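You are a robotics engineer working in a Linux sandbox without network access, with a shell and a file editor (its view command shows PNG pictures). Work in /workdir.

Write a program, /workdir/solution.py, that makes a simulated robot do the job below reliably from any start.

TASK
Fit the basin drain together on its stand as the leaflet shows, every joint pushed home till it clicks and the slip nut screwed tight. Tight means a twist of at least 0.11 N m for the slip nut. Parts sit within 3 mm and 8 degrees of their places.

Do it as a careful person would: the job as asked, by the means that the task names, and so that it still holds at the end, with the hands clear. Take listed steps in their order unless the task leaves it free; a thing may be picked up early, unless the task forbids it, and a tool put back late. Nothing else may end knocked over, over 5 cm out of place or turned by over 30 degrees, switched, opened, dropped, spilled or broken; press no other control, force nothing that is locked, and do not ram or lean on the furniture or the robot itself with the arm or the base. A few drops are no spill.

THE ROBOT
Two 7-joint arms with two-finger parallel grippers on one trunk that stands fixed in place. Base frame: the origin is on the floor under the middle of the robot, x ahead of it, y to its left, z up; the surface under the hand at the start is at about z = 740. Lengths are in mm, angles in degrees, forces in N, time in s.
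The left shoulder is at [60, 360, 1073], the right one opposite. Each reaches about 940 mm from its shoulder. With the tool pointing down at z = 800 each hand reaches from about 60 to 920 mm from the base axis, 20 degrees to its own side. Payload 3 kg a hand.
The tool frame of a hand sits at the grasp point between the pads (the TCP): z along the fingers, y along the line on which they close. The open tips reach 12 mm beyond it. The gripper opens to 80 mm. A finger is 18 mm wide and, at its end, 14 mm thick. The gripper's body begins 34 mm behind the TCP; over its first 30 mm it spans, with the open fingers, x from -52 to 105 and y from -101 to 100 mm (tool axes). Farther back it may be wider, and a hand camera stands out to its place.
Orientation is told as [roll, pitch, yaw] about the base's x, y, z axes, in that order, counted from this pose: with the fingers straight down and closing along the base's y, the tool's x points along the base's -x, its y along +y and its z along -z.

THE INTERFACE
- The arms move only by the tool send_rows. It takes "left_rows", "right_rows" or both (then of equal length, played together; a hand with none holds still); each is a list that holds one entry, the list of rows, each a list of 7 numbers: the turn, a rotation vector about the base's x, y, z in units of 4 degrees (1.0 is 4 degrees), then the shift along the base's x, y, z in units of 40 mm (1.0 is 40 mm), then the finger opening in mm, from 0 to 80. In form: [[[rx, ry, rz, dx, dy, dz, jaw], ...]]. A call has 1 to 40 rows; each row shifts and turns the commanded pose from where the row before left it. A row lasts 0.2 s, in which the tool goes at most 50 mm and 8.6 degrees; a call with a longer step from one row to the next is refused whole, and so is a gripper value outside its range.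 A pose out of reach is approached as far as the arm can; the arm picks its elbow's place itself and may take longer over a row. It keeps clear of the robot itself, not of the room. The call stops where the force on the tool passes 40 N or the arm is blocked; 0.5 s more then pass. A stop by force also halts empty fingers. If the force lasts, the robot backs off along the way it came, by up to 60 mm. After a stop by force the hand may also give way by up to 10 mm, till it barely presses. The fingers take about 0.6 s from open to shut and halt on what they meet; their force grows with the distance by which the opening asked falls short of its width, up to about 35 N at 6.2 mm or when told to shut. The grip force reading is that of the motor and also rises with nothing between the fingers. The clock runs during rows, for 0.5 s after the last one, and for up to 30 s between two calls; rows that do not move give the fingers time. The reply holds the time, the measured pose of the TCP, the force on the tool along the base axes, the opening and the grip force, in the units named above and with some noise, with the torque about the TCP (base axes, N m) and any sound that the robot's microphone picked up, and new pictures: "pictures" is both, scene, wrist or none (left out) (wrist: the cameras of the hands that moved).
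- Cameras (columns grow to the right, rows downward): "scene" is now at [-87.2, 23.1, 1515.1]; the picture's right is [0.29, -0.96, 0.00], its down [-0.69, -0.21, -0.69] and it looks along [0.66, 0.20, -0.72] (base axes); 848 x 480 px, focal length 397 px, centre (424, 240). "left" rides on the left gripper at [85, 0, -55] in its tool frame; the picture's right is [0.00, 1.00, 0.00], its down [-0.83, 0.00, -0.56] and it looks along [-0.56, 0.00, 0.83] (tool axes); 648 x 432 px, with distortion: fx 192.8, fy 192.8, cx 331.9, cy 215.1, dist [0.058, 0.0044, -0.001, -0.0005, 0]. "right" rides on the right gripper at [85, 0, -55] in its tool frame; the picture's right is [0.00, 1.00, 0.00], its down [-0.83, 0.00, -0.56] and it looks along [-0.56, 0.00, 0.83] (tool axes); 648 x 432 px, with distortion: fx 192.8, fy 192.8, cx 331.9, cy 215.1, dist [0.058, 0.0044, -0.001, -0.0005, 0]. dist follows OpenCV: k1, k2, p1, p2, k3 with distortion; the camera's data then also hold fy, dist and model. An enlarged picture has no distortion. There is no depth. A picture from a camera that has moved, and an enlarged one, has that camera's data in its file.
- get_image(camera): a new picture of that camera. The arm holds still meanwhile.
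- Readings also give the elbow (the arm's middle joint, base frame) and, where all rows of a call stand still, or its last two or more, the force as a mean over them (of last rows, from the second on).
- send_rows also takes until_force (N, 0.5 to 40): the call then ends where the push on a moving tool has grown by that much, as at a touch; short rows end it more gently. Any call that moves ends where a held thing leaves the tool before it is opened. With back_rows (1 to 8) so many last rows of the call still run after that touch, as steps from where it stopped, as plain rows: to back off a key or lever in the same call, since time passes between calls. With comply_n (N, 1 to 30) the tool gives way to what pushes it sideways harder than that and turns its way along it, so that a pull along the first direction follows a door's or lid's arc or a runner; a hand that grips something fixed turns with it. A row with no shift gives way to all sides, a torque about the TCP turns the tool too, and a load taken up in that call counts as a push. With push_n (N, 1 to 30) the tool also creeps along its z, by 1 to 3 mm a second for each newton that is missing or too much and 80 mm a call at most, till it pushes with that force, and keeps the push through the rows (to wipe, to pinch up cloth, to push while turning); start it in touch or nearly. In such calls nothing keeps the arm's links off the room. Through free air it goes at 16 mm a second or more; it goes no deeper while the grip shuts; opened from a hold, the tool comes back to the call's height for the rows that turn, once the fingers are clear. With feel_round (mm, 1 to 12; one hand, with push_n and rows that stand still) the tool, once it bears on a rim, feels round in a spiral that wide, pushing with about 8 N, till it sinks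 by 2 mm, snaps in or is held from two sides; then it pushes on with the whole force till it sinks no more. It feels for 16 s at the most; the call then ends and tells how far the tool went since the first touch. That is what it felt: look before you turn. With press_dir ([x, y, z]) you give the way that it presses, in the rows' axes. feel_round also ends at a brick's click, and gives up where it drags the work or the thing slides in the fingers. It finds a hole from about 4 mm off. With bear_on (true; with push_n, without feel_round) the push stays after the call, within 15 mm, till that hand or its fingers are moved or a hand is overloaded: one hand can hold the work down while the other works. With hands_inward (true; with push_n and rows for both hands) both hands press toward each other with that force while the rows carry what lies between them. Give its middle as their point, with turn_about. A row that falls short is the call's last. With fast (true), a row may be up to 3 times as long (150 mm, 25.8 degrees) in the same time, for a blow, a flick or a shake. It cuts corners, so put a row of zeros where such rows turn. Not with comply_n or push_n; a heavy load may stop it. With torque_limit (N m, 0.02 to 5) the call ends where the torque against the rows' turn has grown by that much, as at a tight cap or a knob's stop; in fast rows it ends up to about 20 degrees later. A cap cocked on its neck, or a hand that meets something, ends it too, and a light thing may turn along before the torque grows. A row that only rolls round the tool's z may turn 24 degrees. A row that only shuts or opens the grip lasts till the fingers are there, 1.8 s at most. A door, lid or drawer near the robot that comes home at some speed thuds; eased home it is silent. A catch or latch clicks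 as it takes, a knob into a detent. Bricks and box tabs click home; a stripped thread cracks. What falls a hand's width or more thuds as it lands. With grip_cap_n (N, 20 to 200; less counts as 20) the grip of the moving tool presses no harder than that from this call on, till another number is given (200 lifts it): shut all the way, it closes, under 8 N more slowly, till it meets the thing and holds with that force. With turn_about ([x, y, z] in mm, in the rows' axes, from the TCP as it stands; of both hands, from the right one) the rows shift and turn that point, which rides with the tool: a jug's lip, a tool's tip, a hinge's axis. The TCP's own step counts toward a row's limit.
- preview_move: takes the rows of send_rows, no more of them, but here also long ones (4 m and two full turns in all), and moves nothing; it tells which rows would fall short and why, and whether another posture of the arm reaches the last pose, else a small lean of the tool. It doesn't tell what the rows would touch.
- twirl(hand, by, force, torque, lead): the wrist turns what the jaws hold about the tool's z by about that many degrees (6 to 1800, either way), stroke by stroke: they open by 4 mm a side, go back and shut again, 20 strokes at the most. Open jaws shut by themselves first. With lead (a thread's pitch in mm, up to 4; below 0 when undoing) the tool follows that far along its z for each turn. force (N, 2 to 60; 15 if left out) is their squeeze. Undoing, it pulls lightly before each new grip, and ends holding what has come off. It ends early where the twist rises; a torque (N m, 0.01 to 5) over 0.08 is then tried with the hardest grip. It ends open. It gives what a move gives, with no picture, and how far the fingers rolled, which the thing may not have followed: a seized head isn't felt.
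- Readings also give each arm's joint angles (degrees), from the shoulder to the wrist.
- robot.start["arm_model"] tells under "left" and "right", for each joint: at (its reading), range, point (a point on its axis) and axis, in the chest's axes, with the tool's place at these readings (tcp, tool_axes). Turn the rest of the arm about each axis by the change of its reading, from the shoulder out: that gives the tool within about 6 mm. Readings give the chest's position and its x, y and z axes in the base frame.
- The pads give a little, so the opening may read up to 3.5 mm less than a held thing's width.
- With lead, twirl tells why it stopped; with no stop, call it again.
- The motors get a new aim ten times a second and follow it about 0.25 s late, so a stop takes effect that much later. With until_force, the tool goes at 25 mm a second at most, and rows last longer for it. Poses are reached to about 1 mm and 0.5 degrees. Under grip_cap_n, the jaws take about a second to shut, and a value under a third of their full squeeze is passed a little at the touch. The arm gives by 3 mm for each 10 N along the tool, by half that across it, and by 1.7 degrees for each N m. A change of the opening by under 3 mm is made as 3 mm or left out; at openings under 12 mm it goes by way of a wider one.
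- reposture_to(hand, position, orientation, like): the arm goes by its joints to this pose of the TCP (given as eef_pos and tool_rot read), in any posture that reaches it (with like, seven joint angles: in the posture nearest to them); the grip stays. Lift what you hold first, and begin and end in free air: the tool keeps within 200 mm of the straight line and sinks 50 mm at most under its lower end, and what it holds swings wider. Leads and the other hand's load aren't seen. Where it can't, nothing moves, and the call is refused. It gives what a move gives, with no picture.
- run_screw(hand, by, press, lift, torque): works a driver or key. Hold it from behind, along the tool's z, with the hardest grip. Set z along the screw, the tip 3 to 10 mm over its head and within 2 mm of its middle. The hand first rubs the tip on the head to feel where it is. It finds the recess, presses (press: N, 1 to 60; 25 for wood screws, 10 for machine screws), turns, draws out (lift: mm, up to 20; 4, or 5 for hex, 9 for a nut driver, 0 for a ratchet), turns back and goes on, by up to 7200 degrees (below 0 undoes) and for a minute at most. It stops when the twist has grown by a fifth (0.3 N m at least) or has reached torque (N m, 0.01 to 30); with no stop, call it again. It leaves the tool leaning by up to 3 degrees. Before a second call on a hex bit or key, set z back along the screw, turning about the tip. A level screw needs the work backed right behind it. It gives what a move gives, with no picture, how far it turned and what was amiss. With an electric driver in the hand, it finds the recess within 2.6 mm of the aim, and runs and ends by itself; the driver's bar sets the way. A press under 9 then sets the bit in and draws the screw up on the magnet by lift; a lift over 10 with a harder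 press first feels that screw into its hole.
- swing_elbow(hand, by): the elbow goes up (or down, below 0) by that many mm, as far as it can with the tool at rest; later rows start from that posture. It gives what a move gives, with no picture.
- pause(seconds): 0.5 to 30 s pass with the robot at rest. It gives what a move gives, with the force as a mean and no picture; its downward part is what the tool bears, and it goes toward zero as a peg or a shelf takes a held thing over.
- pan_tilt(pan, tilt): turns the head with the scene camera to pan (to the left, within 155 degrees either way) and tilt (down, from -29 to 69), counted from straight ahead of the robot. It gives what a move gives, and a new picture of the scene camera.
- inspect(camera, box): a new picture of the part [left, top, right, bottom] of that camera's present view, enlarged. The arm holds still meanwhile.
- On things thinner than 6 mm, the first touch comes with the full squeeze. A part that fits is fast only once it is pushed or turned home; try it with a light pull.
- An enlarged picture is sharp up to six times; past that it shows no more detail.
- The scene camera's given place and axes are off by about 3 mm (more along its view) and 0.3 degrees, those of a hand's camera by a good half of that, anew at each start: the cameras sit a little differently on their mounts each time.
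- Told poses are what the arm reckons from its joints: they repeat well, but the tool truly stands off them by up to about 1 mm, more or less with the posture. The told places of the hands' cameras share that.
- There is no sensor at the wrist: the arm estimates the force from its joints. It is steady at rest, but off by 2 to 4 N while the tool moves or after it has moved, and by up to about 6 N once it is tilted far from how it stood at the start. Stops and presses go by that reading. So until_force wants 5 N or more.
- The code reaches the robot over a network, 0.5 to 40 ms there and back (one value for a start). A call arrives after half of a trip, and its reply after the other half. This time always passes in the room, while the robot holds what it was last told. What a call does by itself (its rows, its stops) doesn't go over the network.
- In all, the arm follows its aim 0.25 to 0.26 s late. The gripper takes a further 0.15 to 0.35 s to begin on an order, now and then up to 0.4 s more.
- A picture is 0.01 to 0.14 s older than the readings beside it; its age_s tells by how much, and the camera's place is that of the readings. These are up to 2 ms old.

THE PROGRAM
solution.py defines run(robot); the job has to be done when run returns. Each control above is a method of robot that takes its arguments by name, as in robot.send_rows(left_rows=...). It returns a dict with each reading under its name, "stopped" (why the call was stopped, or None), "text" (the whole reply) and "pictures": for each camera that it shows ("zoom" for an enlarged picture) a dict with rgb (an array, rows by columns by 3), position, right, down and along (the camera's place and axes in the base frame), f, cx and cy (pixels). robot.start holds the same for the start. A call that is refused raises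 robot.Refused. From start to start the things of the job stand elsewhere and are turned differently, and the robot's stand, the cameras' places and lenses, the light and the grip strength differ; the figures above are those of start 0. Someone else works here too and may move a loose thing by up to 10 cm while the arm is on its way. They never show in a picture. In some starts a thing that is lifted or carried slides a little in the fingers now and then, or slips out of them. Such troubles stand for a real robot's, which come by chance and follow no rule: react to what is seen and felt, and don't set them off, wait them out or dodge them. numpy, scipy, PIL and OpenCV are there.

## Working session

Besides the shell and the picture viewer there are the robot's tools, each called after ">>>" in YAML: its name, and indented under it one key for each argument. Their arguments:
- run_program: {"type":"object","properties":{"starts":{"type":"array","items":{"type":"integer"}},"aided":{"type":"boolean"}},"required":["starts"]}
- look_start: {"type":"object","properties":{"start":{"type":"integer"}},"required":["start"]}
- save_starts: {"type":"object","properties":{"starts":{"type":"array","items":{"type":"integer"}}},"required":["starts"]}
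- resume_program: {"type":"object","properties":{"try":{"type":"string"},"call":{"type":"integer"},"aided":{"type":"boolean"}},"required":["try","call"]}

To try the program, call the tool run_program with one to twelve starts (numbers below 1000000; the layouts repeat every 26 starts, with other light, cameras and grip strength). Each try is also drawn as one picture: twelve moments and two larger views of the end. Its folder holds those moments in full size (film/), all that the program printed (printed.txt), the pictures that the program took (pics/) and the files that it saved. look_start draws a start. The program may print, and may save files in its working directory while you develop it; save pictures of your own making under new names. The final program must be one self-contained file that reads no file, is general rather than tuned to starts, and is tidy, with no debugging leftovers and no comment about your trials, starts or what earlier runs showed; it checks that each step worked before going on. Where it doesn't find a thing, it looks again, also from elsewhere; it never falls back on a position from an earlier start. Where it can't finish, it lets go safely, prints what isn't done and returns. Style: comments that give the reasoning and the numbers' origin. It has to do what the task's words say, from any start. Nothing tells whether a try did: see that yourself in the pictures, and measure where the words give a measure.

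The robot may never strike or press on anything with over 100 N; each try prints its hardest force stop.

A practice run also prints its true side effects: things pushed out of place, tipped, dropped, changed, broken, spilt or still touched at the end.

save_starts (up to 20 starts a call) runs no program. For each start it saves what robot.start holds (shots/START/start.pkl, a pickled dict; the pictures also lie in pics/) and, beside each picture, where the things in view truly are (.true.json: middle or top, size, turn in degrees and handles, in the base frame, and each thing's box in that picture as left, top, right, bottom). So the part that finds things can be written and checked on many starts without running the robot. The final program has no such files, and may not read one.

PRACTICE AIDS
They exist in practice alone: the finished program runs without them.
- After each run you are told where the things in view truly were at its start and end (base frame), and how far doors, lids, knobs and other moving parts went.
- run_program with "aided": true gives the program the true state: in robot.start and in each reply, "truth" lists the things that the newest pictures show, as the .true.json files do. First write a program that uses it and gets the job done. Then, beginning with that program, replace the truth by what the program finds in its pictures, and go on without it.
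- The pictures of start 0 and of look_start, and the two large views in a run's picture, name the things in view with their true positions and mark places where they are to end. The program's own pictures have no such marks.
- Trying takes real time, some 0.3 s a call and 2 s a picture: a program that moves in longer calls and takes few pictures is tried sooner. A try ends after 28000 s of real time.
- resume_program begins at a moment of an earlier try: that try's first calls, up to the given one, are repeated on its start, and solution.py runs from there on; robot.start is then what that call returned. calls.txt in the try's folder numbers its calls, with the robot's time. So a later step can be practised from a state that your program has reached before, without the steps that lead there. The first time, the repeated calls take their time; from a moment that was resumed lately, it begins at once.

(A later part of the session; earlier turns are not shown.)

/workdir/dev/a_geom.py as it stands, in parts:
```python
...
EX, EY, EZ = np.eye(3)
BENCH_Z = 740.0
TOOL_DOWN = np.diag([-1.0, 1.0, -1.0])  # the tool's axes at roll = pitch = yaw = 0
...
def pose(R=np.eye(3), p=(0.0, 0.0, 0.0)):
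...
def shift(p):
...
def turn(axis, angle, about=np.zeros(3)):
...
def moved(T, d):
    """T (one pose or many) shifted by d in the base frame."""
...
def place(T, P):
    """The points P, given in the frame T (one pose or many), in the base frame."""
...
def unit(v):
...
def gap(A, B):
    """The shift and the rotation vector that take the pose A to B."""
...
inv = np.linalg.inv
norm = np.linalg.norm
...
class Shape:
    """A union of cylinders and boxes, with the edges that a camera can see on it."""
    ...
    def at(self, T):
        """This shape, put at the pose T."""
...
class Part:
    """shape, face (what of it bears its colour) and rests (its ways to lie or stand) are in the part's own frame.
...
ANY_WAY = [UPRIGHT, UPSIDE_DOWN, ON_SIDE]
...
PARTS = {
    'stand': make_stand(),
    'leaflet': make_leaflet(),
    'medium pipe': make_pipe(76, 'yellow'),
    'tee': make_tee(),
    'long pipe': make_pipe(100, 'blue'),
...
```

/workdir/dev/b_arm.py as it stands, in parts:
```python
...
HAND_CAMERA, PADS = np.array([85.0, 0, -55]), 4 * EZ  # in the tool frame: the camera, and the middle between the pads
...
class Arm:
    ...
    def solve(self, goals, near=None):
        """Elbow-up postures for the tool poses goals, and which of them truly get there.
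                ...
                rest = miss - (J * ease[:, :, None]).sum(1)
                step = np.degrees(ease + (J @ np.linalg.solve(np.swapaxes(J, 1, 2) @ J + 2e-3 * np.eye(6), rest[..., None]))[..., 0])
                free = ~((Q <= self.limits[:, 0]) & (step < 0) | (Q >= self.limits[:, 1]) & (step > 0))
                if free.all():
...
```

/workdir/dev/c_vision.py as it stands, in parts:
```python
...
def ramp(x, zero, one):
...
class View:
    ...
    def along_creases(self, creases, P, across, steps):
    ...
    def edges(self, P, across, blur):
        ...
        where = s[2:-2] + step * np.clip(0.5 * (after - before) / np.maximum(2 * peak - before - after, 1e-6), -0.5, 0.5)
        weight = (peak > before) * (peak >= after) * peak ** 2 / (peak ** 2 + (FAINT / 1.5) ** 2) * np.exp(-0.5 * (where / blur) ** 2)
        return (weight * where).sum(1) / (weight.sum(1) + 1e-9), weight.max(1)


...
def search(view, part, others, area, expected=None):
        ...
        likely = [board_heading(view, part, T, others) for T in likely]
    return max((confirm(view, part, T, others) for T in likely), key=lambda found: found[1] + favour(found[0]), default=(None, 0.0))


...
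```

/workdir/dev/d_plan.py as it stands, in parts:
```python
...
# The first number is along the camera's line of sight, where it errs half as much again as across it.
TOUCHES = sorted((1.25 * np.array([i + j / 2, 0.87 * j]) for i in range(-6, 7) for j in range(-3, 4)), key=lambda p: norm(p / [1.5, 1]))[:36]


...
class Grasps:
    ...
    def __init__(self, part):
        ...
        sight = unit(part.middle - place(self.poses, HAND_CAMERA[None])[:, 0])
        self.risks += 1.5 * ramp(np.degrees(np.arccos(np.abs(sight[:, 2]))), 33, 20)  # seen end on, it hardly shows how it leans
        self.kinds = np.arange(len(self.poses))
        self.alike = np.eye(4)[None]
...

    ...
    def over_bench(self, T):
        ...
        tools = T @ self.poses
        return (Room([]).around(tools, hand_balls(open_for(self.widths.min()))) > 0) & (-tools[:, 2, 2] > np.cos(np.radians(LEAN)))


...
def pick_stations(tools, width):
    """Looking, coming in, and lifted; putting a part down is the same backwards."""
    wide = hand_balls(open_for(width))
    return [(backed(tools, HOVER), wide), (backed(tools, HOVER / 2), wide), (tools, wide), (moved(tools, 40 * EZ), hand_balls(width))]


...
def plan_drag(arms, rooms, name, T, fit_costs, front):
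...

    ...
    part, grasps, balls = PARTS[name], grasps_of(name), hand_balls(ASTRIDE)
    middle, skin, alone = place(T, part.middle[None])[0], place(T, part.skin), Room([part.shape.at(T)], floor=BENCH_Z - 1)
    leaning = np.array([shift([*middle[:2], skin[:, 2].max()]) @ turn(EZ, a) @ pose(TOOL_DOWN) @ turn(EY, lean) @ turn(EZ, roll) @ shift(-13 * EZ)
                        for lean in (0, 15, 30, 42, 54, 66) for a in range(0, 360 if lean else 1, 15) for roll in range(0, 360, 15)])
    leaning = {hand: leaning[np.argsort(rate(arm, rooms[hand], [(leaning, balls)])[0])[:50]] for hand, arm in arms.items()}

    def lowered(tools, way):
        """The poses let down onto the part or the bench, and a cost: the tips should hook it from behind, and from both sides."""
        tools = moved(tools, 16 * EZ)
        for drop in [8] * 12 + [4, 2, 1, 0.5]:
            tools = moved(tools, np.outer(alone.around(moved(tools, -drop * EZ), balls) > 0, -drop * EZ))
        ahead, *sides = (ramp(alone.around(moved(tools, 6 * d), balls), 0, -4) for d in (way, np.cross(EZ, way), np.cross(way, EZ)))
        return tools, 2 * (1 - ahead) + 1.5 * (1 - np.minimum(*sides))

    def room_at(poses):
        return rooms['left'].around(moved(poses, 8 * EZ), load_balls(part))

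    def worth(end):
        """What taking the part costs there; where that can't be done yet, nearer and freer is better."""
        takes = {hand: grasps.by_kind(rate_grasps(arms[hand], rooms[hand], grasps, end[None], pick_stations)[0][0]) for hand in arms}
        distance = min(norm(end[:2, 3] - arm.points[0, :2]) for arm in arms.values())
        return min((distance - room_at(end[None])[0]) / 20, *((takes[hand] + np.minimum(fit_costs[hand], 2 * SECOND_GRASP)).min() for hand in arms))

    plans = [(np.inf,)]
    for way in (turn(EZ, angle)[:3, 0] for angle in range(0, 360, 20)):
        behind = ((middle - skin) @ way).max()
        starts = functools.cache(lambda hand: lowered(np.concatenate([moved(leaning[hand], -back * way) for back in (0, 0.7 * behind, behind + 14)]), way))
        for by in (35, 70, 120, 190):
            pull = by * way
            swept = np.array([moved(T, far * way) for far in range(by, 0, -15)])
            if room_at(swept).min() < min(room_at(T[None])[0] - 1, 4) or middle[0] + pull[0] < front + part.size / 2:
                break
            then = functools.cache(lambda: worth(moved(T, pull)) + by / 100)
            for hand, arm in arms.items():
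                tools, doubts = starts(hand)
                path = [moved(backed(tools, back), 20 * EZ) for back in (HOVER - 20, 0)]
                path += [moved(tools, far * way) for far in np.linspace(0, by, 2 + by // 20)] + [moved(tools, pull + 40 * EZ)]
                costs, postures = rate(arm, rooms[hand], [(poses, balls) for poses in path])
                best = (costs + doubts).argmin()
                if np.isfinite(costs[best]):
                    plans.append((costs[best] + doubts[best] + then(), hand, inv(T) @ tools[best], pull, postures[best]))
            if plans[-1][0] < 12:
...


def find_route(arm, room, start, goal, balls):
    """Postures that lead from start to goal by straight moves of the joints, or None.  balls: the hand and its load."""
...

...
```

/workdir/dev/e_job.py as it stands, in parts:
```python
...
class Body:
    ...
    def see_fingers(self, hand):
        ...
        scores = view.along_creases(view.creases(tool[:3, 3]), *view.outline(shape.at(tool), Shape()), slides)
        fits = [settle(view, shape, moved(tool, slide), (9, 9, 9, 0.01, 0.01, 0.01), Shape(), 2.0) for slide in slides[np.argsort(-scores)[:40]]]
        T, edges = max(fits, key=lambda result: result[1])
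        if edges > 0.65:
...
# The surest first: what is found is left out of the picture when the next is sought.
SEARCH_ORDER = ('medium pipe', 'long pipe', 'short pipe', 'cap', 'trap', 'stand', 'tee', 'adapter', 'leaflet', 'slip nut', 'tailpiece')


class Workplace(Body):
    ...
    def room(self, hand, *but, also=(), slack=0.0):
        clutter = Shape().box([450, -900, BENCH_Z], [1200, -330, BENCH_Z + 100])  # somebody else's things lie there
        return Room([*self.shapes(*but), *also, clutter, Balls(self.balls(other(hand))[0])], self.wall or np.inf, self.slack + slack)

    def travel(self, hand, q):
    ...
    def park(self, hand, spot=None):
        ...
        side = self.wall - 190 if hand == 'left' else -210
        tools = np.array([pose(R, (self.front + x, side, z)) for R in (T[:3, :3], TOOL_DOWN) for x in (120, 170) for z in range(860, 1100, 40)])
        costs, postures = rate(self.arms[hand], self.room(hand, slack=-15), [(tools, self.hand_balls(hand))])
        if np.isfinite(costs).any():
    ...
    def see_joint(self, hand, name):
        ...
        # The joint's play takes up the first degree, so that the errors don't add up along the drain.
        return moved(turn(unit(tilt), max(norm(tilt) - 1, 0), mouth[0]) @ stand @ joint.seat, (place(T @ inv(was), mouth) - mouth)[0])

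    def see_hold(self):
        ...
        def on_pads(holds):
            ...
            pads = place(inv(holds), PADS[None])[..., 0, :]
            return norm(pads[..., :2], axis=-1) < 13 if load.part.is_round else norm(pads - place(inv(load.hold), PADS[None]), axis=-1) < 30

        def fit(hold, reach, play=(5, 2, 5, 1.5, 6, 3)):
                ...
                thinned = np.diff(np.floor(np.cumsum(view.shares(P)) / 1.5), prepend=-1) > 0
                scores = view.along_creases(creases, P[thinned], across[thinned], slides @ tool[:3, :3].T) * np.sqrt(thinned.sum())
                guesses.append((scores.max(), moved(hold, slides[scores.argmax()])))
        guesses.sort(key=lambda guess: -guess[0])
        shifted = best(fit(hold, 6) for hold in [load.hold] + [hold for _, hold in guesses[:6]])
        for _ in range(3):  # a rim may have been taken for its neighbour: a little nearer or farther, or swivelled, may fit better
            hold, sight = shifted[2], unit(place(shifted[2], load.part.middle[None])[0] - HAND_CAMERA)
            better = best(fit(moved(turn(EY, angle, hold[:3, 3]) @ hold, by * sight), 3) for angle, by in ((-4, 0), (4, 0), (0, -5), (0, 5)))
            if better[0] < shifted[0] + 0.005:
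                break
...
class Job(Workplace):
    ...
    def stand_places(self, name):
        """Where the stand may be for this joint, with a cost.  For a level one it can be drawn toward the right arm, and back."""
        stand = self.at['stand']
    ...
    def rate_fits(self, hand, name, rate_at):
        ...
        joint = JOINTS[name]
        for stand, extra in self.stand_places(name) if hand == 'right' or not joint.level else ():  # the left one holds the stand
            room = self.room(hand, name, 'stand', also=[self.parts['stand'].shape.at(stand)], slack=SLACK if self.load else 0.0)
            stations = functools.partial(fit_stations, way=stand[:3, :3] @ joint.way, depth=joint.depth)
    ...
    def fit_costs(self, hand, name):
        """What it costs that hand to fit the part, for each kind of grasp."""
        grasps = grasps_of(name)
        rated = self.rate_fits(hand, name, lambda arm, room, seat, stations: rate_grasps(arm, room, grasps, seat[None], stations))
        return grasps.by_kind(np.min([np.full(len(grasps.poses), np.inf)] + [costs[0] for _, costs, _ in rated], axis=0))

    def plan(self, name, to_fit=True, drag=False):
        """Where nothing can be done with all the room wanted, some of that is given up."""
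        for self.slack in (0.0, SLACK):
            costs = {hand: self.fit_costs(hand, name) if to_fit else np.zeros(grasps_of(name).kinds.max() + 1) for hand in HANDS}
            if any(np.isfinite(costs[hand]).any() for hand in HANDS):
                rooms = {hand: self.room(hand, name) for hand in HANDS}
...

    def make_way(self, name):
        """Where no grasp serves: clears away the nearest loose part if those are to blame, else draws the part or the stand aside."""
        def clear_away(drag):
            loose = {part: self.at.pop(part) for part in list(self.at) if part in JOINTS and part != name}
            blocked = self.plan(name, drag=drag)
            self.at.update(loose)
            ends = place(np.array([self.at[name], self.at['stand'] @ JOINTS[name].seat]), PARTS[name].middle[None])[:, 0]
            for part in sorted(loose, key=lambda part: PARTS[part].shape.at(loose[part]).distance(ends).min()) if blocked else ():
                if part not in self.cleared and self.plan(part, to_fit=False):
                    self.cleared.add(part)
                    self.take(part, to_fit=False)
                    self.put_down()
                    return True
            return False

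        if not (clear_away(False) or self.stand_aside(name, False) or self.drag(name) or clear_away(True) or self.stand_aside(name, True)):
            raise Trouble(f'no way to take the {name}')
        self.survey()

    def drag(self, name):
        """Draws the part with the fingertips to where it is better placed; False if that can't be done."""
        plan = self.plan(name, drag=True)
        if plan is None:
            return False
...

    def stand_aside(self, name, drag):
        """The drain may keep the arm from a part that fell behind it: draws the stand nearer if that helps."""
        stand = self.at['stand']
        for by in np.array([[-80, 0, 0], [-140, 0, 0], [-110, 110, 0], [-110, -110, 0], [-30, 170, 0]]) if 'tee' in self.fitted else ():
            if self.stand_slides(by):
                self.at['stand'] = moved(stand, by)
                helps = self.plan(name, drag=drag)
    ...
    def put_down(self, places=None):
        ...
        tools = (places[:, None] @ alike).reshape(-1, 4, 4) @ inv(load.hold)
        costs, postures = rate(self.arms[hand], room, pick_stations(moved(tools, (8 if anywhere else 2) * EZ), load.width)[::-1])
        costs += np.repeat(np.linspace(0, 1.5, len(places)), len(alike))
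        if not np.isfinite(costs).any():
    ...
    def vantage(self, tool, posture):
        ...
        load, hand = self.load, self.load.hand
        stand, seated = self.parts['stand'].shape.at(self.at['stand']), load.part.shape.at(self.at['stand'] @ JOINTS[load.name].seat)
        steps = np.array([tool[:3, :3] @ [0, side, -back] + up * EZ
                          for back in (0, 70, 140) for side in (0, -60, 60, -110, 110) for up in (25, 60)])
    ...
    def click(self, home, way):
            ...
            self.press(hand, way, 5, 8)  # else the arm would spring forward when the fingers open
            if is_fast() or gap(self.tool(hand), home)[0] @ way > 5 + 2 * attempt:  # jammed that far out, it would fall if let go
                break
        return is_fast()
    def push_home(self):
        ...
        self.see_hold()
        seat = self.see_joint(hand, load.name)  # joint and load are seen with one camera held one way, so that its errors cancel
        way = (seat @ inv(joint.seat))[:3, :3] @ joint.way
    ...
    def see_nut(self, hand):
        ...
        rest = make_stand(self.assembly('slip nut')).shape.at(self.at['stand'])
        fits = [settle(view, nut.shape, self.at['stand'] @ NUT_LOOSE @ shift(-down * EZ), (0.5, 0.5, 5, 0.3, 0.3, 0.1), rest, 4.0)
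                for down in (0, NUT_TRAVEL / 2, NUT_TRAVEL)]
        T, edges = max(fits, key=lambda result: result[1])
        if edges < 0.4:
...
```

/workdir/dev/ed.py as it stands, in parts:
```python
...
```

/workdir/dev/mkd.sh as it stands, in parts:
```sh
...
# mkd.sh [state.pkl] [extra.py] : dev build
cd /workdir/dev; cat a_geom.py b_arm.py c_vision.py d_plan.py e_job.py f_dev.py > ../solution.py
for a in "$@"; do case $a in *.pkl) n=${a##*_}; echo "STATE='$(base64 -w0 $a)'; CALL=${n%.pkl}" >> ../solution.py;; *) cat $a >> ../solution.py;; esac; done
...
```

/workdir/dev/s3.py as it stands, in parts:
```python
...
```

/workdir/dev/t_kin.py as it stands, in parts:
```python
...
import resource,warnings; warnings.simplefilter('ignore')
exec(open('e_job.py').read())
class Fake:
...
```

```bash
cd /workdir/dev; mkdir -p bak1; cp a_geom.py b_arm.py c_vision.py d_plan.py e_job.py bak1/; cat > e1.py <<'E'
from ed import *
sub('b_arm.py',"""                step = np.degrees(ease + (J @ np.linalg.solve(np.swapaxes(J, 1, 2) @ J + 2e-3 * np.eye(6), rest[..., None]))[..., 0])
""","""                damped = np.linalg.solve(np.swapaxes(J, 1, 2) @ J + 2e-3 * np.eye(6), rest[..., None])
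                step = np.degrees(ease + (J @ damped)[..., 0])
""")
sub('c_vision.py',"""        weight = (peak > before) * (peak >= after) * peak ** 2 / (peak ** 2 + (FAINT / 1.5) ** 2) * np.exp(-0.5 * (where / blur) ** 2)
""","""        weight = (peak > before) * (peak >= after) * peak ** 2 / (peak ** 2 + (FAINT / 1.5) ** 2)
        weight = weight * np.exp(-0.5 * (where / blur) ** 2)
""")
sub('c_vision.py',"""    return max((confirm(view, part, T, others) for T in likely), key=lambda found: found[1] + favour(found[0]), default=(None, 0.0))
""","""    fits = [confirm(view, part, T, others) for T in likely]
    return max(fits, key=lambda found: found[1] + favour(found[0]), default=(None, 0.0))
""")
f='d_plan.py'
sub(f,"""for j in range(-3, 4)), key=lambda p: norm(p / [1.5, 1]))[:36]""","""for j in range(-3, 4)),
                 key=lambda spot: norm(spot / [1.5, 1]))[:36]""")
sub(f,"""        self.risks += 1.5 * ramp(np.degrees(np.arccos(np.abs(sight[:, 2]))), 33, 20)  # seen end on, it hardly shows how it leans
""","""        slant = np.degrees(np.arccos(np.abs(sight[:, 2])))
        self.risks += 1.5 * ramp(slant, 33, 20)  # seen end on, it hardly shows how it leans
""")
sub(f,"""        return (Room([]).around(tools, hand_balls(open_for(self.widths.min()))) > 0) & (-tools[:, 2, 2] > np.cos(np.radians(LEAN)))
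""","""        clear = Room([]).around(tools, hand_balls(open_for(self.widths.min()))) > 0
        return clear & (-tools[:, 2, 2] > np.cos(np.radians(LEAN)))
""")
sub(f,"""    wide = hand_balls(open_for(width))
    return [(backed(tools, HOVER), wide), (backed(tools, HOVER / 2), wide), (tools, wide), (moved(tools, 40 * EZ), hand_balls(width))]
""","""    wide, shut = hand_balls(open_for(width)), hand_balls(width)
    return [(backed(tools, HOVER), wide), (backed(tools, HOVER / 2), wide), (tools, wide), (moved(tools, 40 * EZ), shut)]
""")
span(f,"    middle, skin, alone = place(T, part.middle","def find_route",'''    middle, skin, alone = place(T, part.middle[None])[0], place(T, part.skin), Room([part.shape.at(T)], floor=BENCH_Z - 1)
    top = shift([*middle[:2], skin[:, 2].max()])
    on_top = np.array([top @ turn(EZ, a) @ pose(TOOL_DOWN) @ turn(EY, lean) @ turn(EZ, roll) @ shift(-13 * EZ)
                       for lean in (0, 15, 30, 42, 54, 66) for a in range(0, 360 if lean else 1, 15)
                       for roll in range(0, 360, 15)])
    easiest = {hand: on_top[np.argsort(rate(arm, rooms[hand], [(on_top, balls)])[0])[:50]] for hand, arm in arms.items()}

    def starts(hand, way):
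        """Poses let down onto the part or the bench, and a cost: the tips should hook it from behind and from both sides."""
        behind = ((middle - skin) @ way).max()
        tools = np.concatenate([moved(easiest[hand], 16 * EZ - back * way) for back in (0, 0.7 * behind, behind + 14)])
        for drop in [8] * 12 + [4, 2, 1, 0.5]:
            tools = moved(tools, np.outer(alone.around(moved(tools, -drop * EZ), balls) > 0, -drop * EZ))
        side = np.cross(EZ, way)
        ahead, *sides = (ramp(alone.around(moved(tools, 6 * d), balls), 0, -4) for d in (way, side, -side))
        return tools, 2 * (1 - ahead) + 1.5 * (1 - np.minimum(*sides))

    def room_at(poses):
        return rooms['left'].around(moved(poses, 8 * EZ), load_balls(part))

    def worth(end):
        """What taking the part costs there; where that can't be done yet, nearer and freer is better."""
        costs = [(min(norm(end[:2, 3] - arm.points[0, :2]) for arm in arms.values()) - room_at(end[None])[0]) / 20]
        for hand, arm in arms.items():
            takes = grasps.by_kind(rate_grasps(arm, rooms[hand], grasps, end[None], pick_stations)[0][0])
            costs.append((takes + np.minimum(fit_costs[hand], 2 * SECOND_GRASP)).min())
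        return min(costs)

    plans = [(np.inf,)]
    for way in (turn(EZ, angle)[:3, 0] for angle in range(0, 360, 20)):
        starts_of = functools.cache(functools.partial(starts, way=way))
        for by in (35, 70, 120, 190):
            pull = by * way
            swept = np.array([moved(T, far * way) for far in range(by, 0, -15)])
            if room_at(swept).min() < min(room_at(T[None])[0] - 1, 4) or middle[0] + pull[0] < front + part.size / 2:
                break
            then = functools.cache(functools.partial(worth, moved(T, pull)))
            for hand, arm in arms.items():
                tools, doubts = starts_of(hand)
                path = [moved(backed(tools, back), 20 * EZ) for back in (HOVER - 20, 0)]
                path += [moved(tools, far * way) for far in np.linspace(0, by, 2 + by // 20)] + [moved(tools, pull + 40 * EZ)]
                costs, postures = rate(arm, rooms[hand], [(poses, balls) for poses in path])
                costs += doubts + by / 100
                best = costs.argmin()
                if np.isfinite(costs[best]):
                    plans.append((costs[best] + then(), hand, inv(T) @ tools[best], pull, postures[best]))
            if plans[-1][0] < 12:  # the part can be taken there: no need to draw it farther
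                break
    cost, *plan = min(plans, key=lambda plan: plan[0])
    return None if np.isinf(cost) else plan


''')
f='e_job.py'
sub(f,"""        fits = [settle(view, shape, moved(tool, slide), (9, 9, 9, 0.01, 0.01, 0.01), Shape(), 2.0) for slide in slides[np.argsort(-scores)[:40]]]
""","""        likely = slides[np.argsort(-scores)[:40]]
        fits = [settle(view, shape, moved(tool, slide), (9, 9, 9, 0.01, 0.01, 0.01), Shape(), 2.0) for slide in likely]
""")
sub(f,"""'stand', 'tee', 'adapter', 'leaflet', 'slip nut', 'tailpiece')""","""'stand', 'tee', 'adapter', 'leaflet',
                'slip nut', 'tailpiece')""")
sub(f,"""        return Room([*self.shapes(*but), *also, clutter, Balls(self.balls(other(hand))[0])], self.wall or np.inf, self.slack + slack)
""","""        things = [*self.shapes(*but), *also, clutter, Balls(self.balls(other(hand))[0])]
        return Room(things, self.wall or np.inf, self.slack + slack)
""")
sub(f,"""for R in (T[:3, :3], TOOL_DOWN) for x in (120, 170) for z in range(860, 1100, 40)])""","""for R in (T[:3, :3], TOOL_DOWN)
                          for x in (120, 170) for z in range(860, 1100, 40)])""")
sub(f,"""        return moved(turn(unit(tilt), max(norm(tilt) - 1, 0), mouth[0]) @ stand @ joint.seat, (place(T @ inv(was), mouth) - mouth)[0])
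""","""        seat = turn(unit(tilt), max(norm(tilt) - 1, 0), mouth[0]) @ stand @ joint.seat
        return moved(seat, (place(T @ inv(was), mouth) - mouth)[0])
""")
sub(f,"""            return norm(pads[..., :2], axis=-1) < 13 if load.part.is_round else norm(pads - place(inv(load.hold), PADS[None]), axis=-1) < 30
""","""            if load.part.is_round:
                return norm(pads[..., :2], axis=-1) < 13
            return norm(pads - place(inv(load.hold), PADS[None]), axis=-1) < 30
""")
sub(f,"""                scores = view.along_creases(creases, P[thinned], across[thinned], slides @ tool[:3, :3].T) * np.sqrt(thinned.sum())
                guesses.append((scores.max(), moved""","""                scores = view.along_creases(creases, P[thinned], across[thinned], slides @ tool[:3, :3].T)
                guesses.append((scores.max() * np.sqrt(thinned.sum()), moved""")
sub(f,"""        for _ in range(3):  # a rim may have been taken for its neighbour: a little nearer or farther, or swivelled, may fit better
""","""        for _ in range(3):  # a rim may have been taken for its neighbour: nearer, farther or swivelled may fit better
""")
sub(f,"""@ hold, by * sight), 3) for angle, by in ((-4, 0)""","""@ hold, by * sight), 3)
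                          for angle, by in ((-4, 0)""")
sub(f,'''"""Where the stand may be for this joint, with a cost.  For a level one it can be drawn toward the right arm, and back."""''','''"""Where the stand may be for this joint, with a cost.  For a level one it can be drawn toward the right arm."""''')
sub(f,"""        for stand, extra in self.stand_places(name) if hand == 'right' or not joint.level else ():  # the left one holds the stand
""","""        if joint.level and hand == 'left':  # it has to hold the stand
            return
        for stand, extra in self.stand_places(name):
""")
sub(f,"""        grasps = grasps_of(name)
        rated = self.rate_fits(hand, name, lambda arm, room, seat, stations: rate_grasps(arm, room, grasps, seat[None], stations))
        return grasps.by_kind(np.min([np.full(len(grasps.poses), np.inf)] + [costs[0] for _, costs, _ in rated], axis=0))
""","""        grasps = grasps_of(name)

        def rate_at(arm, room, seat, stations):
            return rate_grasps(arm, room, grasps, seat[None], stations)

        tables = [costs[0] for _, costs, _ in self.rate_fits(hand, name, rate_at)]
        return grasps.by_kind(np.min([np.full(len(grasps.poses), np.inf), *tables], axis=0))
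""")
sub(f,"""        for self.slack in (0.0, SLACK):
            costs = {hand: self.fit_costs(hand, name) if to_fit else np.zeros(grasps_of(name).kinds.max() + 1) for hand in HANDS}
""","""        free = np.zeros(grasps_of(name).kinds.max() + 1)
        for self.slack in (0.0, SLACK):
            costs = {hand: self.fit_costs(hand, name) if to_fit else free for hand in HANDS}
""")
span(f,"    def make_way(self","    def drag(self",'''    def make_way(self, name):
        """Where no grasp serves: moves a loose part, the stand or the part itself; the least bother first."""
        if not (self.clear_away(name) or self.stand_aside(name) or self.drag(name)
                or self.clear_away(name, drag=True) or self.stand_aside(name, drag=True)):
            raise Trouble(f'no way to take the {name}')
        self.survey()

    def clear_away(self, name, drag=False):
        """If the loose parts are what keeps the hands from this one, puts the nearest elsewhere; tells whether it did."""
        loose = {part: self.at.pop(part) for part in list(self.at) if part in JOINTS and part != name}
        helps = self.plan(name, drag=drag)
        self.at.update(loose)
        if helps:
            ends = place(np.array([self.at[name], self.at['stand'] @ JOINTS[name].seat]), PARTS[name].middle[None])[:, 0]
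            for part in sorted(loose, key=lambda part: PARTS[part].shape.at(loose[part]).distance(ends).min()):
                if part not in self.cleared and self.plan(part, to_fit=False):
                    self.cleared.add(part)
                    self.take(part, to_fit=False)
                    self.put_down()
                    return True
        return False

''')
sub(f,"""    def stand_aside(self, name, drag):""","""    def stand_aside(self, name, drag=False):""")
sub(f,"""        for by in np.array([[-80, 0, 0], [-140, 0, 0], [-110, 110, 0], [-110, -110, 0], [-30, 170, 0]]) if 'tee' in self.fitted else ():
            if self.stand_slides(by):
""","""        for by in np.array([[-80, 0, 0], [-140, 0, 0], [-110, 110, 0], [-110, -110, 0], [-30, 170, 0]]):
            if 'tee' in self.fitted and self.stand_slides(by):
""")
sub(f,"""        costs, postures = rate(self.arms[hand], room, pick_stations(moved(tools, (8 if anywhere else 2) * EZ), load.width)[::-1])
""","""        path = pick_stations(moved(tools, (8 if anywhere else 2) * EZ), load.width)[::-1]
        costs, postures = rate(self.arms[hand], room, path)
""")
sub(f,"""        stand, seated = self.parts['stand'].shape.at(self.at['stand']), load.part.shape.at(self.at['stand'] @ JOINTS[load.name].seat)
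""","""        stand = self.parts['stand'].shape.at(self.at['stand'])
        seated = load.part.shape.at(self.at['stand'] @ JOINTS[load.name].seat)
""")
sub(f,"""            if is_fast() or gap(self.tool(hand), home)[0] @ way > 5 + 2 * attempt:  # jammed that far out, it would fall if let go
""","""            jammed = gap(self.tool(hand), home)[0] @ way > 5 + 2 * attempt  # that far out, it would fall if let go
            if is_fast() or jammed:
""")
sub(f,"""  # joint and load are seen with one camera held one way, so that its errors cancel""","""  # one camera, held one way, sees joint and load: its errors cancel""")
sub(f,"""        fits = [settle(view, nut.shape, self.at['stand'] @ NUT_LOOSE @ shift(-down * EZ), (0.5, 0.5, 5, 0.3, 0.3, 0.1), rest, 4.0)
                for down in (0, NUT_TRAVEL / 2, NUT_TRAVEL)]
""","""        guesses = [self.at['stand'] @ NUT_LOOSE @ shift(-down * EZ) for down in (0, NUT_TRAVEL / 2, NUT_TRAVEL)]
        fits = [settle(view, nut.shape, guess, (0.5, 0.5, 5, 0.3, 0.3, 0.1), rest, 4.0) for guess in guesses]
""")
E
python3 e1.py; for f in a_geom b_arm c_vision d_plan e_job; do awk -v f=$f 'length>128{print f":"NR": "$0}' $f.py; done; ./mkd.sh; python3 -m pyflakes ../solution.py 2>&1 | head; cat both.sh; time ./both.sh t_kin.py 1 10 23 16
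```

```text
a_geom:321:     return Part(shape, 'black', [(z * EZ, EZ, 54.6) for z in (29.5, 31.5)] + [(z * EZ, EZ, 42.8) for z in (43.5, 45.5)], ANY_WAY)
python3.13: No module named pyflakes
#!/bin/bash
export OMP_NUM_THREADS=1; f=$1; shift; l=${@:-$(seq 0 25)}; echo $l | tr ' ' '\n' | xargs -P2 -n1 python3 $f 2>&1 | grep -v "^ \|^Traceback" | sort -n | cut -c1-260
1 med:l> med:l tee:l> tee:l lon:r d36 d36 tra:l> tra:r d36 d36 ada:l tai:l sli:l str:l60 sho:l cap:l slid0 256 calls 35s 110MB
10 med:l tee:l> tee:l lon:r tra:NONE tra:NONE tra:NONE tra:NONE drag:('right', [-12.0, -69.0, 0.0]) tra:r d106 d106 ada:l tai:l sli:l str:l60 sho:l cap:l slid0 240 calls 65s 130MB
16 med:l tee:l> tee:l lon:r d36 d36 tra:r d71 d71 ada:r tai:l sli:l str:r60 sho:l cap:l slid0 227 calls 21s 130MB
23 med:l tee:l lon:r tra:r d36 d36 ada:l tai:l sli:l str:r60 sho:l cap:l slid0 214 calls 25s 128MB
real	1m21.906s
user	2m25.164s
sys	0m1.059s
```

```bash
cd /workdir/dev; cat > e1.py <<'E'
from ed import *
sub('a_geom.py',"""    return Part(shape, 'black', [(z * EZ, EZ, 54.6) for z in (29.5, 31.5)] + [(z * EZ, EZ, 42.8) for z in (43.5, 45.5)], ANY_WAY)
""","""    holds = [(z * EZ, EZ, 54.6) for z in (29.5, 31.5)] + [(z * EZ, EZ, 42.8) for z in (43.5, 45.5)]
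    return Part(shape, 'black', holds, ANY_WAY)
""")
E
grep -q "holds = \[(z \* EZ, EZ, 54.6)" a_geom.py || python3 e1.py; ./mkd.sh; tail -1 ../solution.py | cut -c1-80
```

```text
    pickle.dump(D.records,open('records.pkl','wb')); pickle.dump(D.truths,open('
```

>>> run_program:
  starts: [145,146,147,148,149,150,151,152,153,154]
  aided: true

```text
start 145: the program ran to its end; ended at 884 s after 453 calls; force stops 0; side effects: none; picture: runs/038_start145/film.png
truly, at the start (base frame, mm): drain stand middle [777.0, 198.0, 763.0], turned -97.0 degrees; chrome tailpiece middle [763.0, 439.0, 795.0], turned 119.0 degrees; medium drain pipe middle [684.0, 530.0, 764.0], turned -91.0 degrees; sanitary tee middle [808.0, 559.0, 768.0], turned -39.0 degrees; long drain pipe middle [625.0, 24.0, 790.0], turned -76.0 degrees; drain trap middle [783.0, -119.0, 769.0], turned 146.0 degrees; trap adapter middle [604.0, 219.0, 763.0], turned -44.0 degrees; slip nut middle [600.0, 461.0, 748.0], turned 3.0 degrees; short drain pipe middle [588.0, 132.0, 764.0], turned -180.0 degrees; test cap middle [631.0, 343.0, 750.0], turned 161.0 degrees
truly, at the end (base frame, mm): drain stand middle [779.0, 201.0, 763.0], turned -98.0 degrees; chrome tailpiece middle [759.0, 61.0, 910.0], turned 157.0 degrees; medium drain pipe middle [794.0, 302.0, 807.0], turned -57.0 degrees; sanitary tee middle [792.0, 286.0, 882.0], turned -98.0 degrees; long drain pipe middle [781.0, 209.0, 889.0], turned 172.0 degrees; drain trap middle [765.0, 105.0, 839.0], turned 69.0 degrees; trap adapter middle [759.0, 61.0, 872.0], turned -143.0 degrees; slip nut middle [759.0, 61.0, 891.0], turned 5.0 degrees; short drain pipe middle [794.0, 302.0, 948.0], turned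 97.0 degrees; test cap middle [794.0, 302.0, 971.0], turned 168.0 degrees
18 the medium pipe is not where it was

start 146: the program ran to its end; ended at 886 s after 461 calls; force stops 0; side effects: none; picture: runs/038_start146/film.png
truly, at the start (base frame, mm): drain stand middle [823.0, 185.0, 763.0], turned -82.0 degrees; chrome tailpiece middle [888.0, 616.0, 795.0], turned 35.0 degrees; medium drain pipe middle [672.0, 340.0, 764.0], turned -67.0 degrees; sanitary tee middle [800.0, 477.0, 768.0], turned -122.0 degrees; long drain pipe middle [608.0, 24.0, 764.0], turned 52.0 degrees; drain trap middle [758.0, -139.0, 769.0], turned 177.0 degrees; trap adapter middle [688.0, 244.0, 763.0], turned -99.0 degrees; slip nut middle [762.0, 635.0, 748.0], turned -137.0 degrees; short drain pipe middle [667.0, 150.0, 764.0], turned -138.0 degrees; test cap middle [670.0, 439.0, 750.0], turned 134.0 degrees
truly, at the end (base frame, mm): drain stand middle [820.0, 185.0, 763.0], turned -84.0 degrees; chrome tailpiece middle [835.0, 44.0, 910.0], turned -18.0 degrees; medium drain pipe middle [809.0, 287.0, 807.0], turned 122.0 degrees; sanitary tee middle [811.0, 270.0, 882.0], turned -84.0 degrees; long drain pipe middle [819.0, 193.0, 889.0], turned -174.0 degrees; drain trap middle [830.0, 89.0, 839.0], turned 169.0 degrees; trap adapter middle [835.0, 44.0, 872.0], turned -97.0 degrees; slip nut middle [835.0, 44.0, 891.0], turned 154.0 degrees; short drain pipe middle [809.0, 287.0, 948.0], turned 92.0 degrees; test cap middle [809.0, 287.0, 971.0], turned -174.0 degrees

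start 147: the program ran to its end; ended at 901 s after 474 calls; force stops 0; side effects: none; picture: runs/038_start147/film.png
truly, at the start (base frame, mm): drain stand middle [774.0, 184.0, 763.0], turned -72.0 degrees; chrome tailpiece middle [843.0, 485.0, 795.0], turned 1.0 degrees; medium drain pipe middle [602.0, 330.0, 778.0], turned -108.0 degrees; sanitary tee middle [712.0, 468.0, 768.0], turned -152.0 degrees; long drain pipe middle [579.0, -39.0, 764.0], turned -50.0 degrees; drain trap middle [766.0, -113.0, 769.0], turned 161.0 degrees; trap adapter middle [590.0, 221.0, 763.0], turned -37.0 degrees; slip nut middle [593.0, 446.0, 748.0], turned 145.0 degrees; short drain pipe middle [600.0, 101.0, 764.0], turned 122.0 degrees; test cap middle [751.0, 635.0, 750.0], turned -45.0 degrees
truly, at the end (base frame, mm): drain stand middle [772.0, 196.0, 763.0], turned -71.0 degrees; chrome tailpiece middle [819.0, 62.0, 910.0], turned -42.0 degrees; medium drain pipe middle [738.0, 293.0, 807.0], turned 167.0 degrees; sanitary tee middle [744.0, 277.0, 882.0], turned -71.0 degrees; long drain pipe middle [769.0, 204.0, 889.0], turned -161.0 degrees; drain trap middle [804.0, 104.0, 839.0], turned -165.0 degrees; trap adapter middle [819.0, 62.0, 872.0], turned -42.0 degrees; slip nut middle [819.0, 62.0, 891.0], turned -100.0 degrees; short drain pipe middle [738.0, 293.0, 948.0], turned 75.0 degrees; test cap middle [738.0, 293.0, 971.0], turned -101.0 degrees
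64 the part slipped out of the fingers

start 148: the program ran to its end; ended at 792 s after 406 calls; force stops 0; side effects: none; picture: runs/038_start148/film.png
truly, at the start (base frame, mm): drain stand middle [729.0, 180.0, 763.0], turned -90.0 degrees; chrome tailpiece middle [814.0, 537.0, 795.0], turned -96.0 degrees; medium drain pipe middle [697.0, 525.0, 764.0], turned -33.0 degrees; sanitary tee middle [745.0, 419.0, 795.0], turned 18.0 degrees; long drain pipe middle [614.0, 259.0, 764.0], turned -156.0 degrees; drain trap middle [694.0, -129.0, 769.0], turned 174.0 degrees; trap adapter middle [568.0, 481.0, 763.0], turned 135.0 degrees; slip nut middle [596.0, 364.0, 748.0], turned -86.0 degrees; short drain pipe middle [605.0, 75.0, 764.0], turned 157.0 degrees; test cap middle [596.0, 626.0, 750.0], turned -115.0 degrees
truly, at the end (base frame, mm): drain stand middle [731.0, 183.0, 763.0], turned -90.0 degrees; chrome tailpiece middle [731.0, 41.0, 910.0], turned 85.0 degrees; medium drain pipe middle [731.0, 285.0, 807.0], turned -105.0 degrees; sanitary tee middle [731.0, 269.0, 882.0], turned -90.0 degrees; long drain pipe middle [731.0, 191.0, 889.0], turned -180.0 degrees; drain trap middle [731.0, 86.0, 839.0], turned 20.0 degrees; trap adapter middle [731.0, 41.0, 872.0], turned 150.0 degrees; slip nut middle [731.0, 41.0, 891.0], turned -129.0 degrees; short drain pipe middle [731.0, 285.0, 948.0], turned 75.0 degrees; test cap middle [731.0, 285.0, 971.0], turned 94.0 degrees

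start 149: the program ran to its end; ended at 909 s after 479 calls; force stops 0; side effects: none; picture: runs/038_start149/film.png
truly, at the start (base frame, mm): drain stand middle [742.0, 227.0, 763.0], turned -80.0 degrees; chrome tailpiece middle [593.0, 559.0, 795.0], turned -57.0 degrees; medium drain pipe middle [577.0, 362.0, 764.0], turned 0.0 degrees; sanitary tee middle [835.0, 577.0, 768.0], turned 105.0 degrees; long drain pipe middle [561.0, -30.0, 764.0], turned -155.0 degrees; drain trap middle [810.0, -135.0, 769.0], turned -156.0 degrees; trap adapter middle [590.0, 247.0, 763.0], turned -79.0 degrees; slip nut middle [605.0, 486.0, 748.0], turned -152.0 degrees; short drain pipe middle [580.0, 150.0, 764.0], turned 131.0 degrees; test cap middle [700.0, 517.0, 750.0], turned 133.0 degrees
truly, at the end (base frame, mm): drain stand middle [745.0, 235.0, 763.0], turned -80.0 degrees; chrome tailpiece middle [770.0, 96.0, 910.0], turned 146.0 degrees; medium drain pipe middle [727.0, 336.0, 807.0], turned 71.0 degrees; sanitary tee middle [730.0, 320.0, 882.0], turned -80.0 degrees; long drain pipe middle [744.0, 244.0, 889.0], turned -170.0 degrees; drain trap middle [762.0, 140.0, 839.0], turned 63.0 degrees; trap adapter middle [770.0, 96.0, 872.0], turned -70.0 degrees; slip nut middle [770.0, 96.0, 891.0], turned -5.0 degrees; short drain pipe middle [727.0, 336.0, 948.0], turned 85.0 degrees; test cap middle [727.0, 336.0, 971.0], turned -171.0 degrees

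start 150: the program ran to its end; ended at 819 s after 422 calls; force stops 0; side effects: none; picture: runs/038_start150/film.png
truly, at the start (base frame, mm): drain stand middle [772.0, 202.0, 763.0], turned -107.0 degrees; chrome tailpiece middle [869.0, 421.0, 795.0], turned -178.0 degrees; medium drain pipe middle [601.0, 293.0, 764.0], turned 83.0 degrees; sanitary tee middle [713.0, 432.0, 795.0], turned -1.0 degrees; long drain pipe middle [589.0, 45.0, 764.0], turned -170.0 degrees; drain trap middle [753.0, -122.0, 769.0], turned -176.0 degrees; trap adapter middle [593.0, 442.0, 763.0], turned -17.0 degrees; slip nut middle [618.0, 545.0, 748.0], turned 156.0 degrees; short drain pipe middle [594.0, 203.0, 764.0], turned 13.0 degrees; test cap middle [715.0, 638.0, 750.0], turned -74.0 degrees
truly, at the end (base frame, mm): drain stand middle [769.0, 200.0, 763.0], turned -108.0 degrees; chrome tailpiece middle [723.0, 66.0, 910.0], turned 150.0 degrees; medium drain pipe middle [801.0, 297.0, 807.0], turned 86.0 degrees; sanitary tee middle [796.0, 281.0, 882.0], turned -109.0 degrees; long drain pipe middle [771.0, 208.0, 889.0], turned 161.0 degrees; drain trap middle [738.0, 108.0, 839.0], turned -7.0 degrees; trap adapter middle [724.0, 66.0, 872.0], turned 131.0 degrees; slip nut middle [723.0, 66.0, 891.0], turned 17.0 degrees; short drain pipe middle [801.0, 297.0, 948.0], turned 176.0 degrees; test cap middle [801.0, 297.0, 971.0], turned -123.0 degrees

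start 151: the program ran to its end; ended at 874 s after 479 calls; force stops 0; side effects: none; picture: runs/038_start151/film.png
truly, at the start (base frame, mm): drain stand middle [739.0, 251.0, 763.0], turned -78.0 degrees; chrome tailpiece middle [590.0, 407.0, 795.0], turned 157.0 degrees; medium drain pipe middle [591.0, 223.0, 764.0], turned -169.0 degrees; sanitary tee middle [822.0, 562.0, 768.0], turned -19.0 degrees; long drain pipe middle [570.0, 104.0, 764.0], turned -160.0 degrees; drain trap middle [718.0, -90.0, 769.0], turned 168.0 degrees; trap adapter middle [575.0, 327.0, 763.0], turned 132.0 degrees; slip nut middle [603.0, 598.0, 748.0], turned -1.0 degrees; short drain pipe middle [571.0, -7.0, 764.0], turned 110.0 degrees; test cap middle [691.0, 581.0, 750.0], turned 82.0 degrees
truly, at the end (base frame, mm): drain stand middle [737.0, 254.0, 763.0], turned -79.0 degrees; chrome tailpiece middle [766.0, 115.0, 910.0], turned -149.0 degrees; medium drain pipe middle [718.0, 355.0, 807.0], turned 86.0 degrees; sanitary tee middle [721.0, 339.0, 882.0], turned -79.0 degrees; long drain pipe middle [736.0, 263.0, 889.0], turned -169.0 degrees; drain trap middle [757.0, 159.0, 839.0], turned 46.0 degrees; trap adapter middle [766.0, 115.0, 872.0], turned 113.0 degrees; slip nut middle [766.0, 115.0, 891.0], turned -154.0 degrees; short drain pipe middle [718.0, 355.0, 948.0], turned 71.0 degrees; test cap middle [718.0, 355.0, 971.0], turned -27.0 degrees; lead plug middle [617.0, -430.0, 746.0], turned -90.0 degrees; lead plug middle [578.0, -479.0, 746.0], turned -90.0 degrees

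start 152: the program ran to its end; ended at 821 s after 422 calls; force stops 0; side effects: none; picture: runs/038_start152/film.png
truly, at the start (base frame, mm): drain stand middle [752.0, 182.0, 763.0], turned -86.0 degrees; chrome tailpiece middle [753.0, 563.0, 795.0], turned 144.0 degrees; medium drain pipe middle [578.0, 344.0, 764.0], turned 59.0 degrees; sanitary tee middle [777.0, 446.0, 768.0], turned 14.0 degrees; long drain pipe middle [570.0, -19.0, 764.0], turned 11.0 degrees; drain trap middle [782.0, -128.0, 769.0], turned 157.0 degrees; trap adapter middle [605.0, 231.0, 763.0], turned -50.0 degrees; slip nut middle [614.0, 567.0, 748.0], turned -94.0 degrees; short drain pipe middle [626.0, 61.0, 769.0], turned -108.0 degrees; test cap middle [626.0, 431.0, 750.0], turned -9.0 degrees
truly, at the end (base frame, mm): drain stand middle [751.0, 186.0, 763.0], turned -88.0 degrees; chrome tailpiece middle [756.0, 44.0, 910.0], turned 101.0 degrees; medium drain pipe middle [748.0, 288.0, 807.0], turned 107.0 degrees; sanitary tee middle [748.0, 272.0, 882.0], turned -88.0 degrees; long drain pipe middle [751.0, 194.0, 889.0], turned -178.0 degrees; drain trap middle [755.0, 89.0, 839.0], turned 12.0 degrees; trap adapter middle [757.0, 44.0, 872.0], turned 27.0 degrees; slip nut middle [757.0, 44.0, 891.0], turned 44.0 degrees; short drain pipe middle [748.0, 288.0, 948.0], turned 135.0 degrees; test cap middle [748.0, 288.0, 971.0], turned -37.0 degrees
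129 the trap is not where it was

start 153: the program ran to its end; ended at 864 s after 430 calls; force stops 0; side effects: none; picture: runs/038_start153/film.png
truly, at the start (base frame, mm): drain stand middle [768.0, 183.0, 763.0], turned -82.0 degrees; chrome tailpiece middle [666.0, 534.0, 795.0], turned -83.0 degrees; medium drain pipe middle [706.0, 636.0, 764.0], turned 107.0 degrees; sanitary tee middle [748.0, 435.0, 795.0], turned -25.0 degrees; long drain pipe middle [589.0, -53.0, 764.0], turned -29.0 degrees; drain trap middle [753.0, -117.0, 769.0], turned 176.0 degrees; trap adapter middle [645.0, 473.0, 763.0], turned -90.0 degrees; slip nut middle [819.0, 540.0, 748.0], turned 41.0 degrees; short drain pipe middle [610.0, 177.0, 764.0], turned -145.0 degrees; test cap middle [615.0, 273.0, 750.0], turned 75.0 degrees
truly, at the end (base frame, mm):

start 154: the program ran to its end; ended at 904 s after 472 calls; force stops 0; side effects: none; picture: runs/038_start154/film.png
truly, at the start (base frame, mm): drain stand middle [772.0, 178.0, 763.0], turned -90.0 degrees; chrome tailpiece middle [573.0, 449.0, 795.0], turned -27.0 degrees; medium drain pipe middle [635.0, 367.0, 764.0], turned 161.0 degrees; sanitary tee middle [855.0, 453.0, 768.0], turned 58.0 degrees; long drain pipe middle [576.0, -17.0, 764.0], turned -111.0 degrees; drain trap middle [743.0, -100.0, 769.0], turned 169.0 degrees; trap adapter middle [651.0, 259.0, 763.0], turned -137.0 degrees; slip nut middle [643.0, 527.0, 748.0], turned 10.0 degrees; short drain pipe middle [585.0, 117.0, 764.0], turned 153.0 degrees; test cap middle [905.0, 579.0, 750.0], turned 95.0 degrees
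truly, at the end (base frame, mm): drain stand middle [772.0, 174.0, 763.0], turned -91.0 degrees; chrome tailpiece middle [768.0, 32.0, 910.0], turned 109.0 degrees; medium drain pipe middle [774.0, 276.0, 807.0], turned 109.0 degrees; sanitary tee middle [773.0, 260.0, 882.0], turned -91.0 degrees; long drain pipe middle [772.0, 182.0, 889.0], turned -179.0 degrees; drain trap middle [769.0, 77.0, 839.0], turned 31.0 degrees; trap adapter middle [768.0, 32.0, 872.0], turned -123.0 degrees; slip nut middle [768.0, 32.0, 891.0], turned -61.0 degrees; short drain pipe middle [774.0, 276.0, 948.0], turned 89.0 degrees; test cap middle [774.0, 276.0, 971.0], turned 78.0 degrees
49 the part slipped out of the fingers; 126 the long pipe is not where it was
```

```bash
cd /workdir/dev; python3 s3.py 038; for d in ../runs/038*; do echo -n "${d##*start} lookouts $(grep -c 'repo . t[0-9]* *\[ *\(59[89]\|60[01]\)\.[0-9] .* 11[12][0-9]\.' $d/log.txt) nut: "; grep "nut down" $d/log.txt | cut -c10- | tr '\n' ' '; tail -1 $d/log.txt; done; ./tq.sh 038_start153 038_start147 | cut -c1-900; python3 -c "
from PIL import Image
im=Image.open('../runs/038_start153/film.png'); im.crop((0,600,1280,1000)).save('/tmp/a.png')"
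```

```text
medium pipe  [1, 1, 1, 1, 1, 3, 1, 1, 1, 1]
tee          [1, 1, 1, 1, 1, 1, 1, 1, 1, 1]
long pipe    [1, 1, 1, 1, 1, 1, 2, 1, 1, 1]
trap         [1, 4, 2, 1, 1, 1, 8, 1, 1, 1]
adapter      [1, 2, 1, 1, 1, 1, 2, 1, 1, 1]
tailpiece    [1, 1, 1, 1, 1, 1, 1, 1, 1, 1]
slip nut     [1, 1, 1, 1, 1, 1, 1, 1, 1, 1]
short pipe   [1, 2, 1, 2, 5, 1, 1, 1, 2, 1]
cap          [1, 1, 1, 1, 1, 1, 1, 1, 1, 1]
145 lookouts 1 nut: -0.2 1.3 3.3 5.4 6.2 cpu 90
146 lookouts 0 nut: -0.1 1.2 3.4 5.4 6.0 cpu 73
147 lookouts 2 nut: 0.4 2.2 4.0 5.8 6.6 cpu 91
148 lookouts 1 nut: -0.0 1.8 3.5 5.1 6.2 cpu 67
149 lookouts 1 nut: 0.2 1.5 3.7 5.6 6.4 cpu 78
150 lookouts 1 nut: 0.0 1.1 3.4 5.0 6.0 cpu 71
151 lookouts 2 nut: 0.1 1.8 3.4 5.7 6.3 cpu 77
152 lookouts 0 nut: 0.1 1.6 3.5 5.0 6.1 cpu 85
153 lookouts 2 nut: 0.3 1.9 3.9 5.5 6.5 cpu 75
154 lookouts 1 nut: -0.1 1.5 3.4 5.5 6.3 cpu 79
== 038_start153
|strokes -55(98,68,79,-82) -115(97,68,79,-82) -175(97,68,79,-82) -175(97,68,79,-82) 64(96,68,79,-82) 5(96,68,79,-82) r18:-30(95,68,79,-82) -91(95,68,79,-82) -152(95,68,79,-81) 148(95,68,79,-82) 89(94,68,79,-82) 28(94,68,79,-82) r27:-24(93,68,79,-81) r30:-83(93,68,79,-82) r15:-83(93,68,79,-82) -172(93,68,78,-82) 128(92,68,78,-82) 68(92,68,78,-82) r29:13(91,68,78,-82) r7:6(91,67,78,-82) r3:5(91,67,78,-82)
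== 038_start147
|strokes -146(98,73,97,-71) 170(97,73,97,-71) 125(97,73,97,-71) 81(97,73,97,-71) 35(96,73,97,-71) -9(96,73,97,-71) -54(96,73,97,-71) -99(96,73,97,-71) -145(95,73,97,-71) 171(95,73,97,-71) 125(95,74,97,-71) 79(95,74,97,-71) 35(94,73,96,-71) -10(94,73,96,-71) -55(94,73,96,-71) -99(93,71,98,-71) -143(93,74,97,-70) 173(93,71,98,-71) 130(93,73,97,-70) 84(92,72,97,-71) 39(92,72,97,-70) -6(92,72,97,-70) -51(92,72,96,-70) -95(91,72,96,-70) r10:-99(91,72,96,-71) r3:-99(91,72,96,-71) r3:-100(91,72,96,-71)
```

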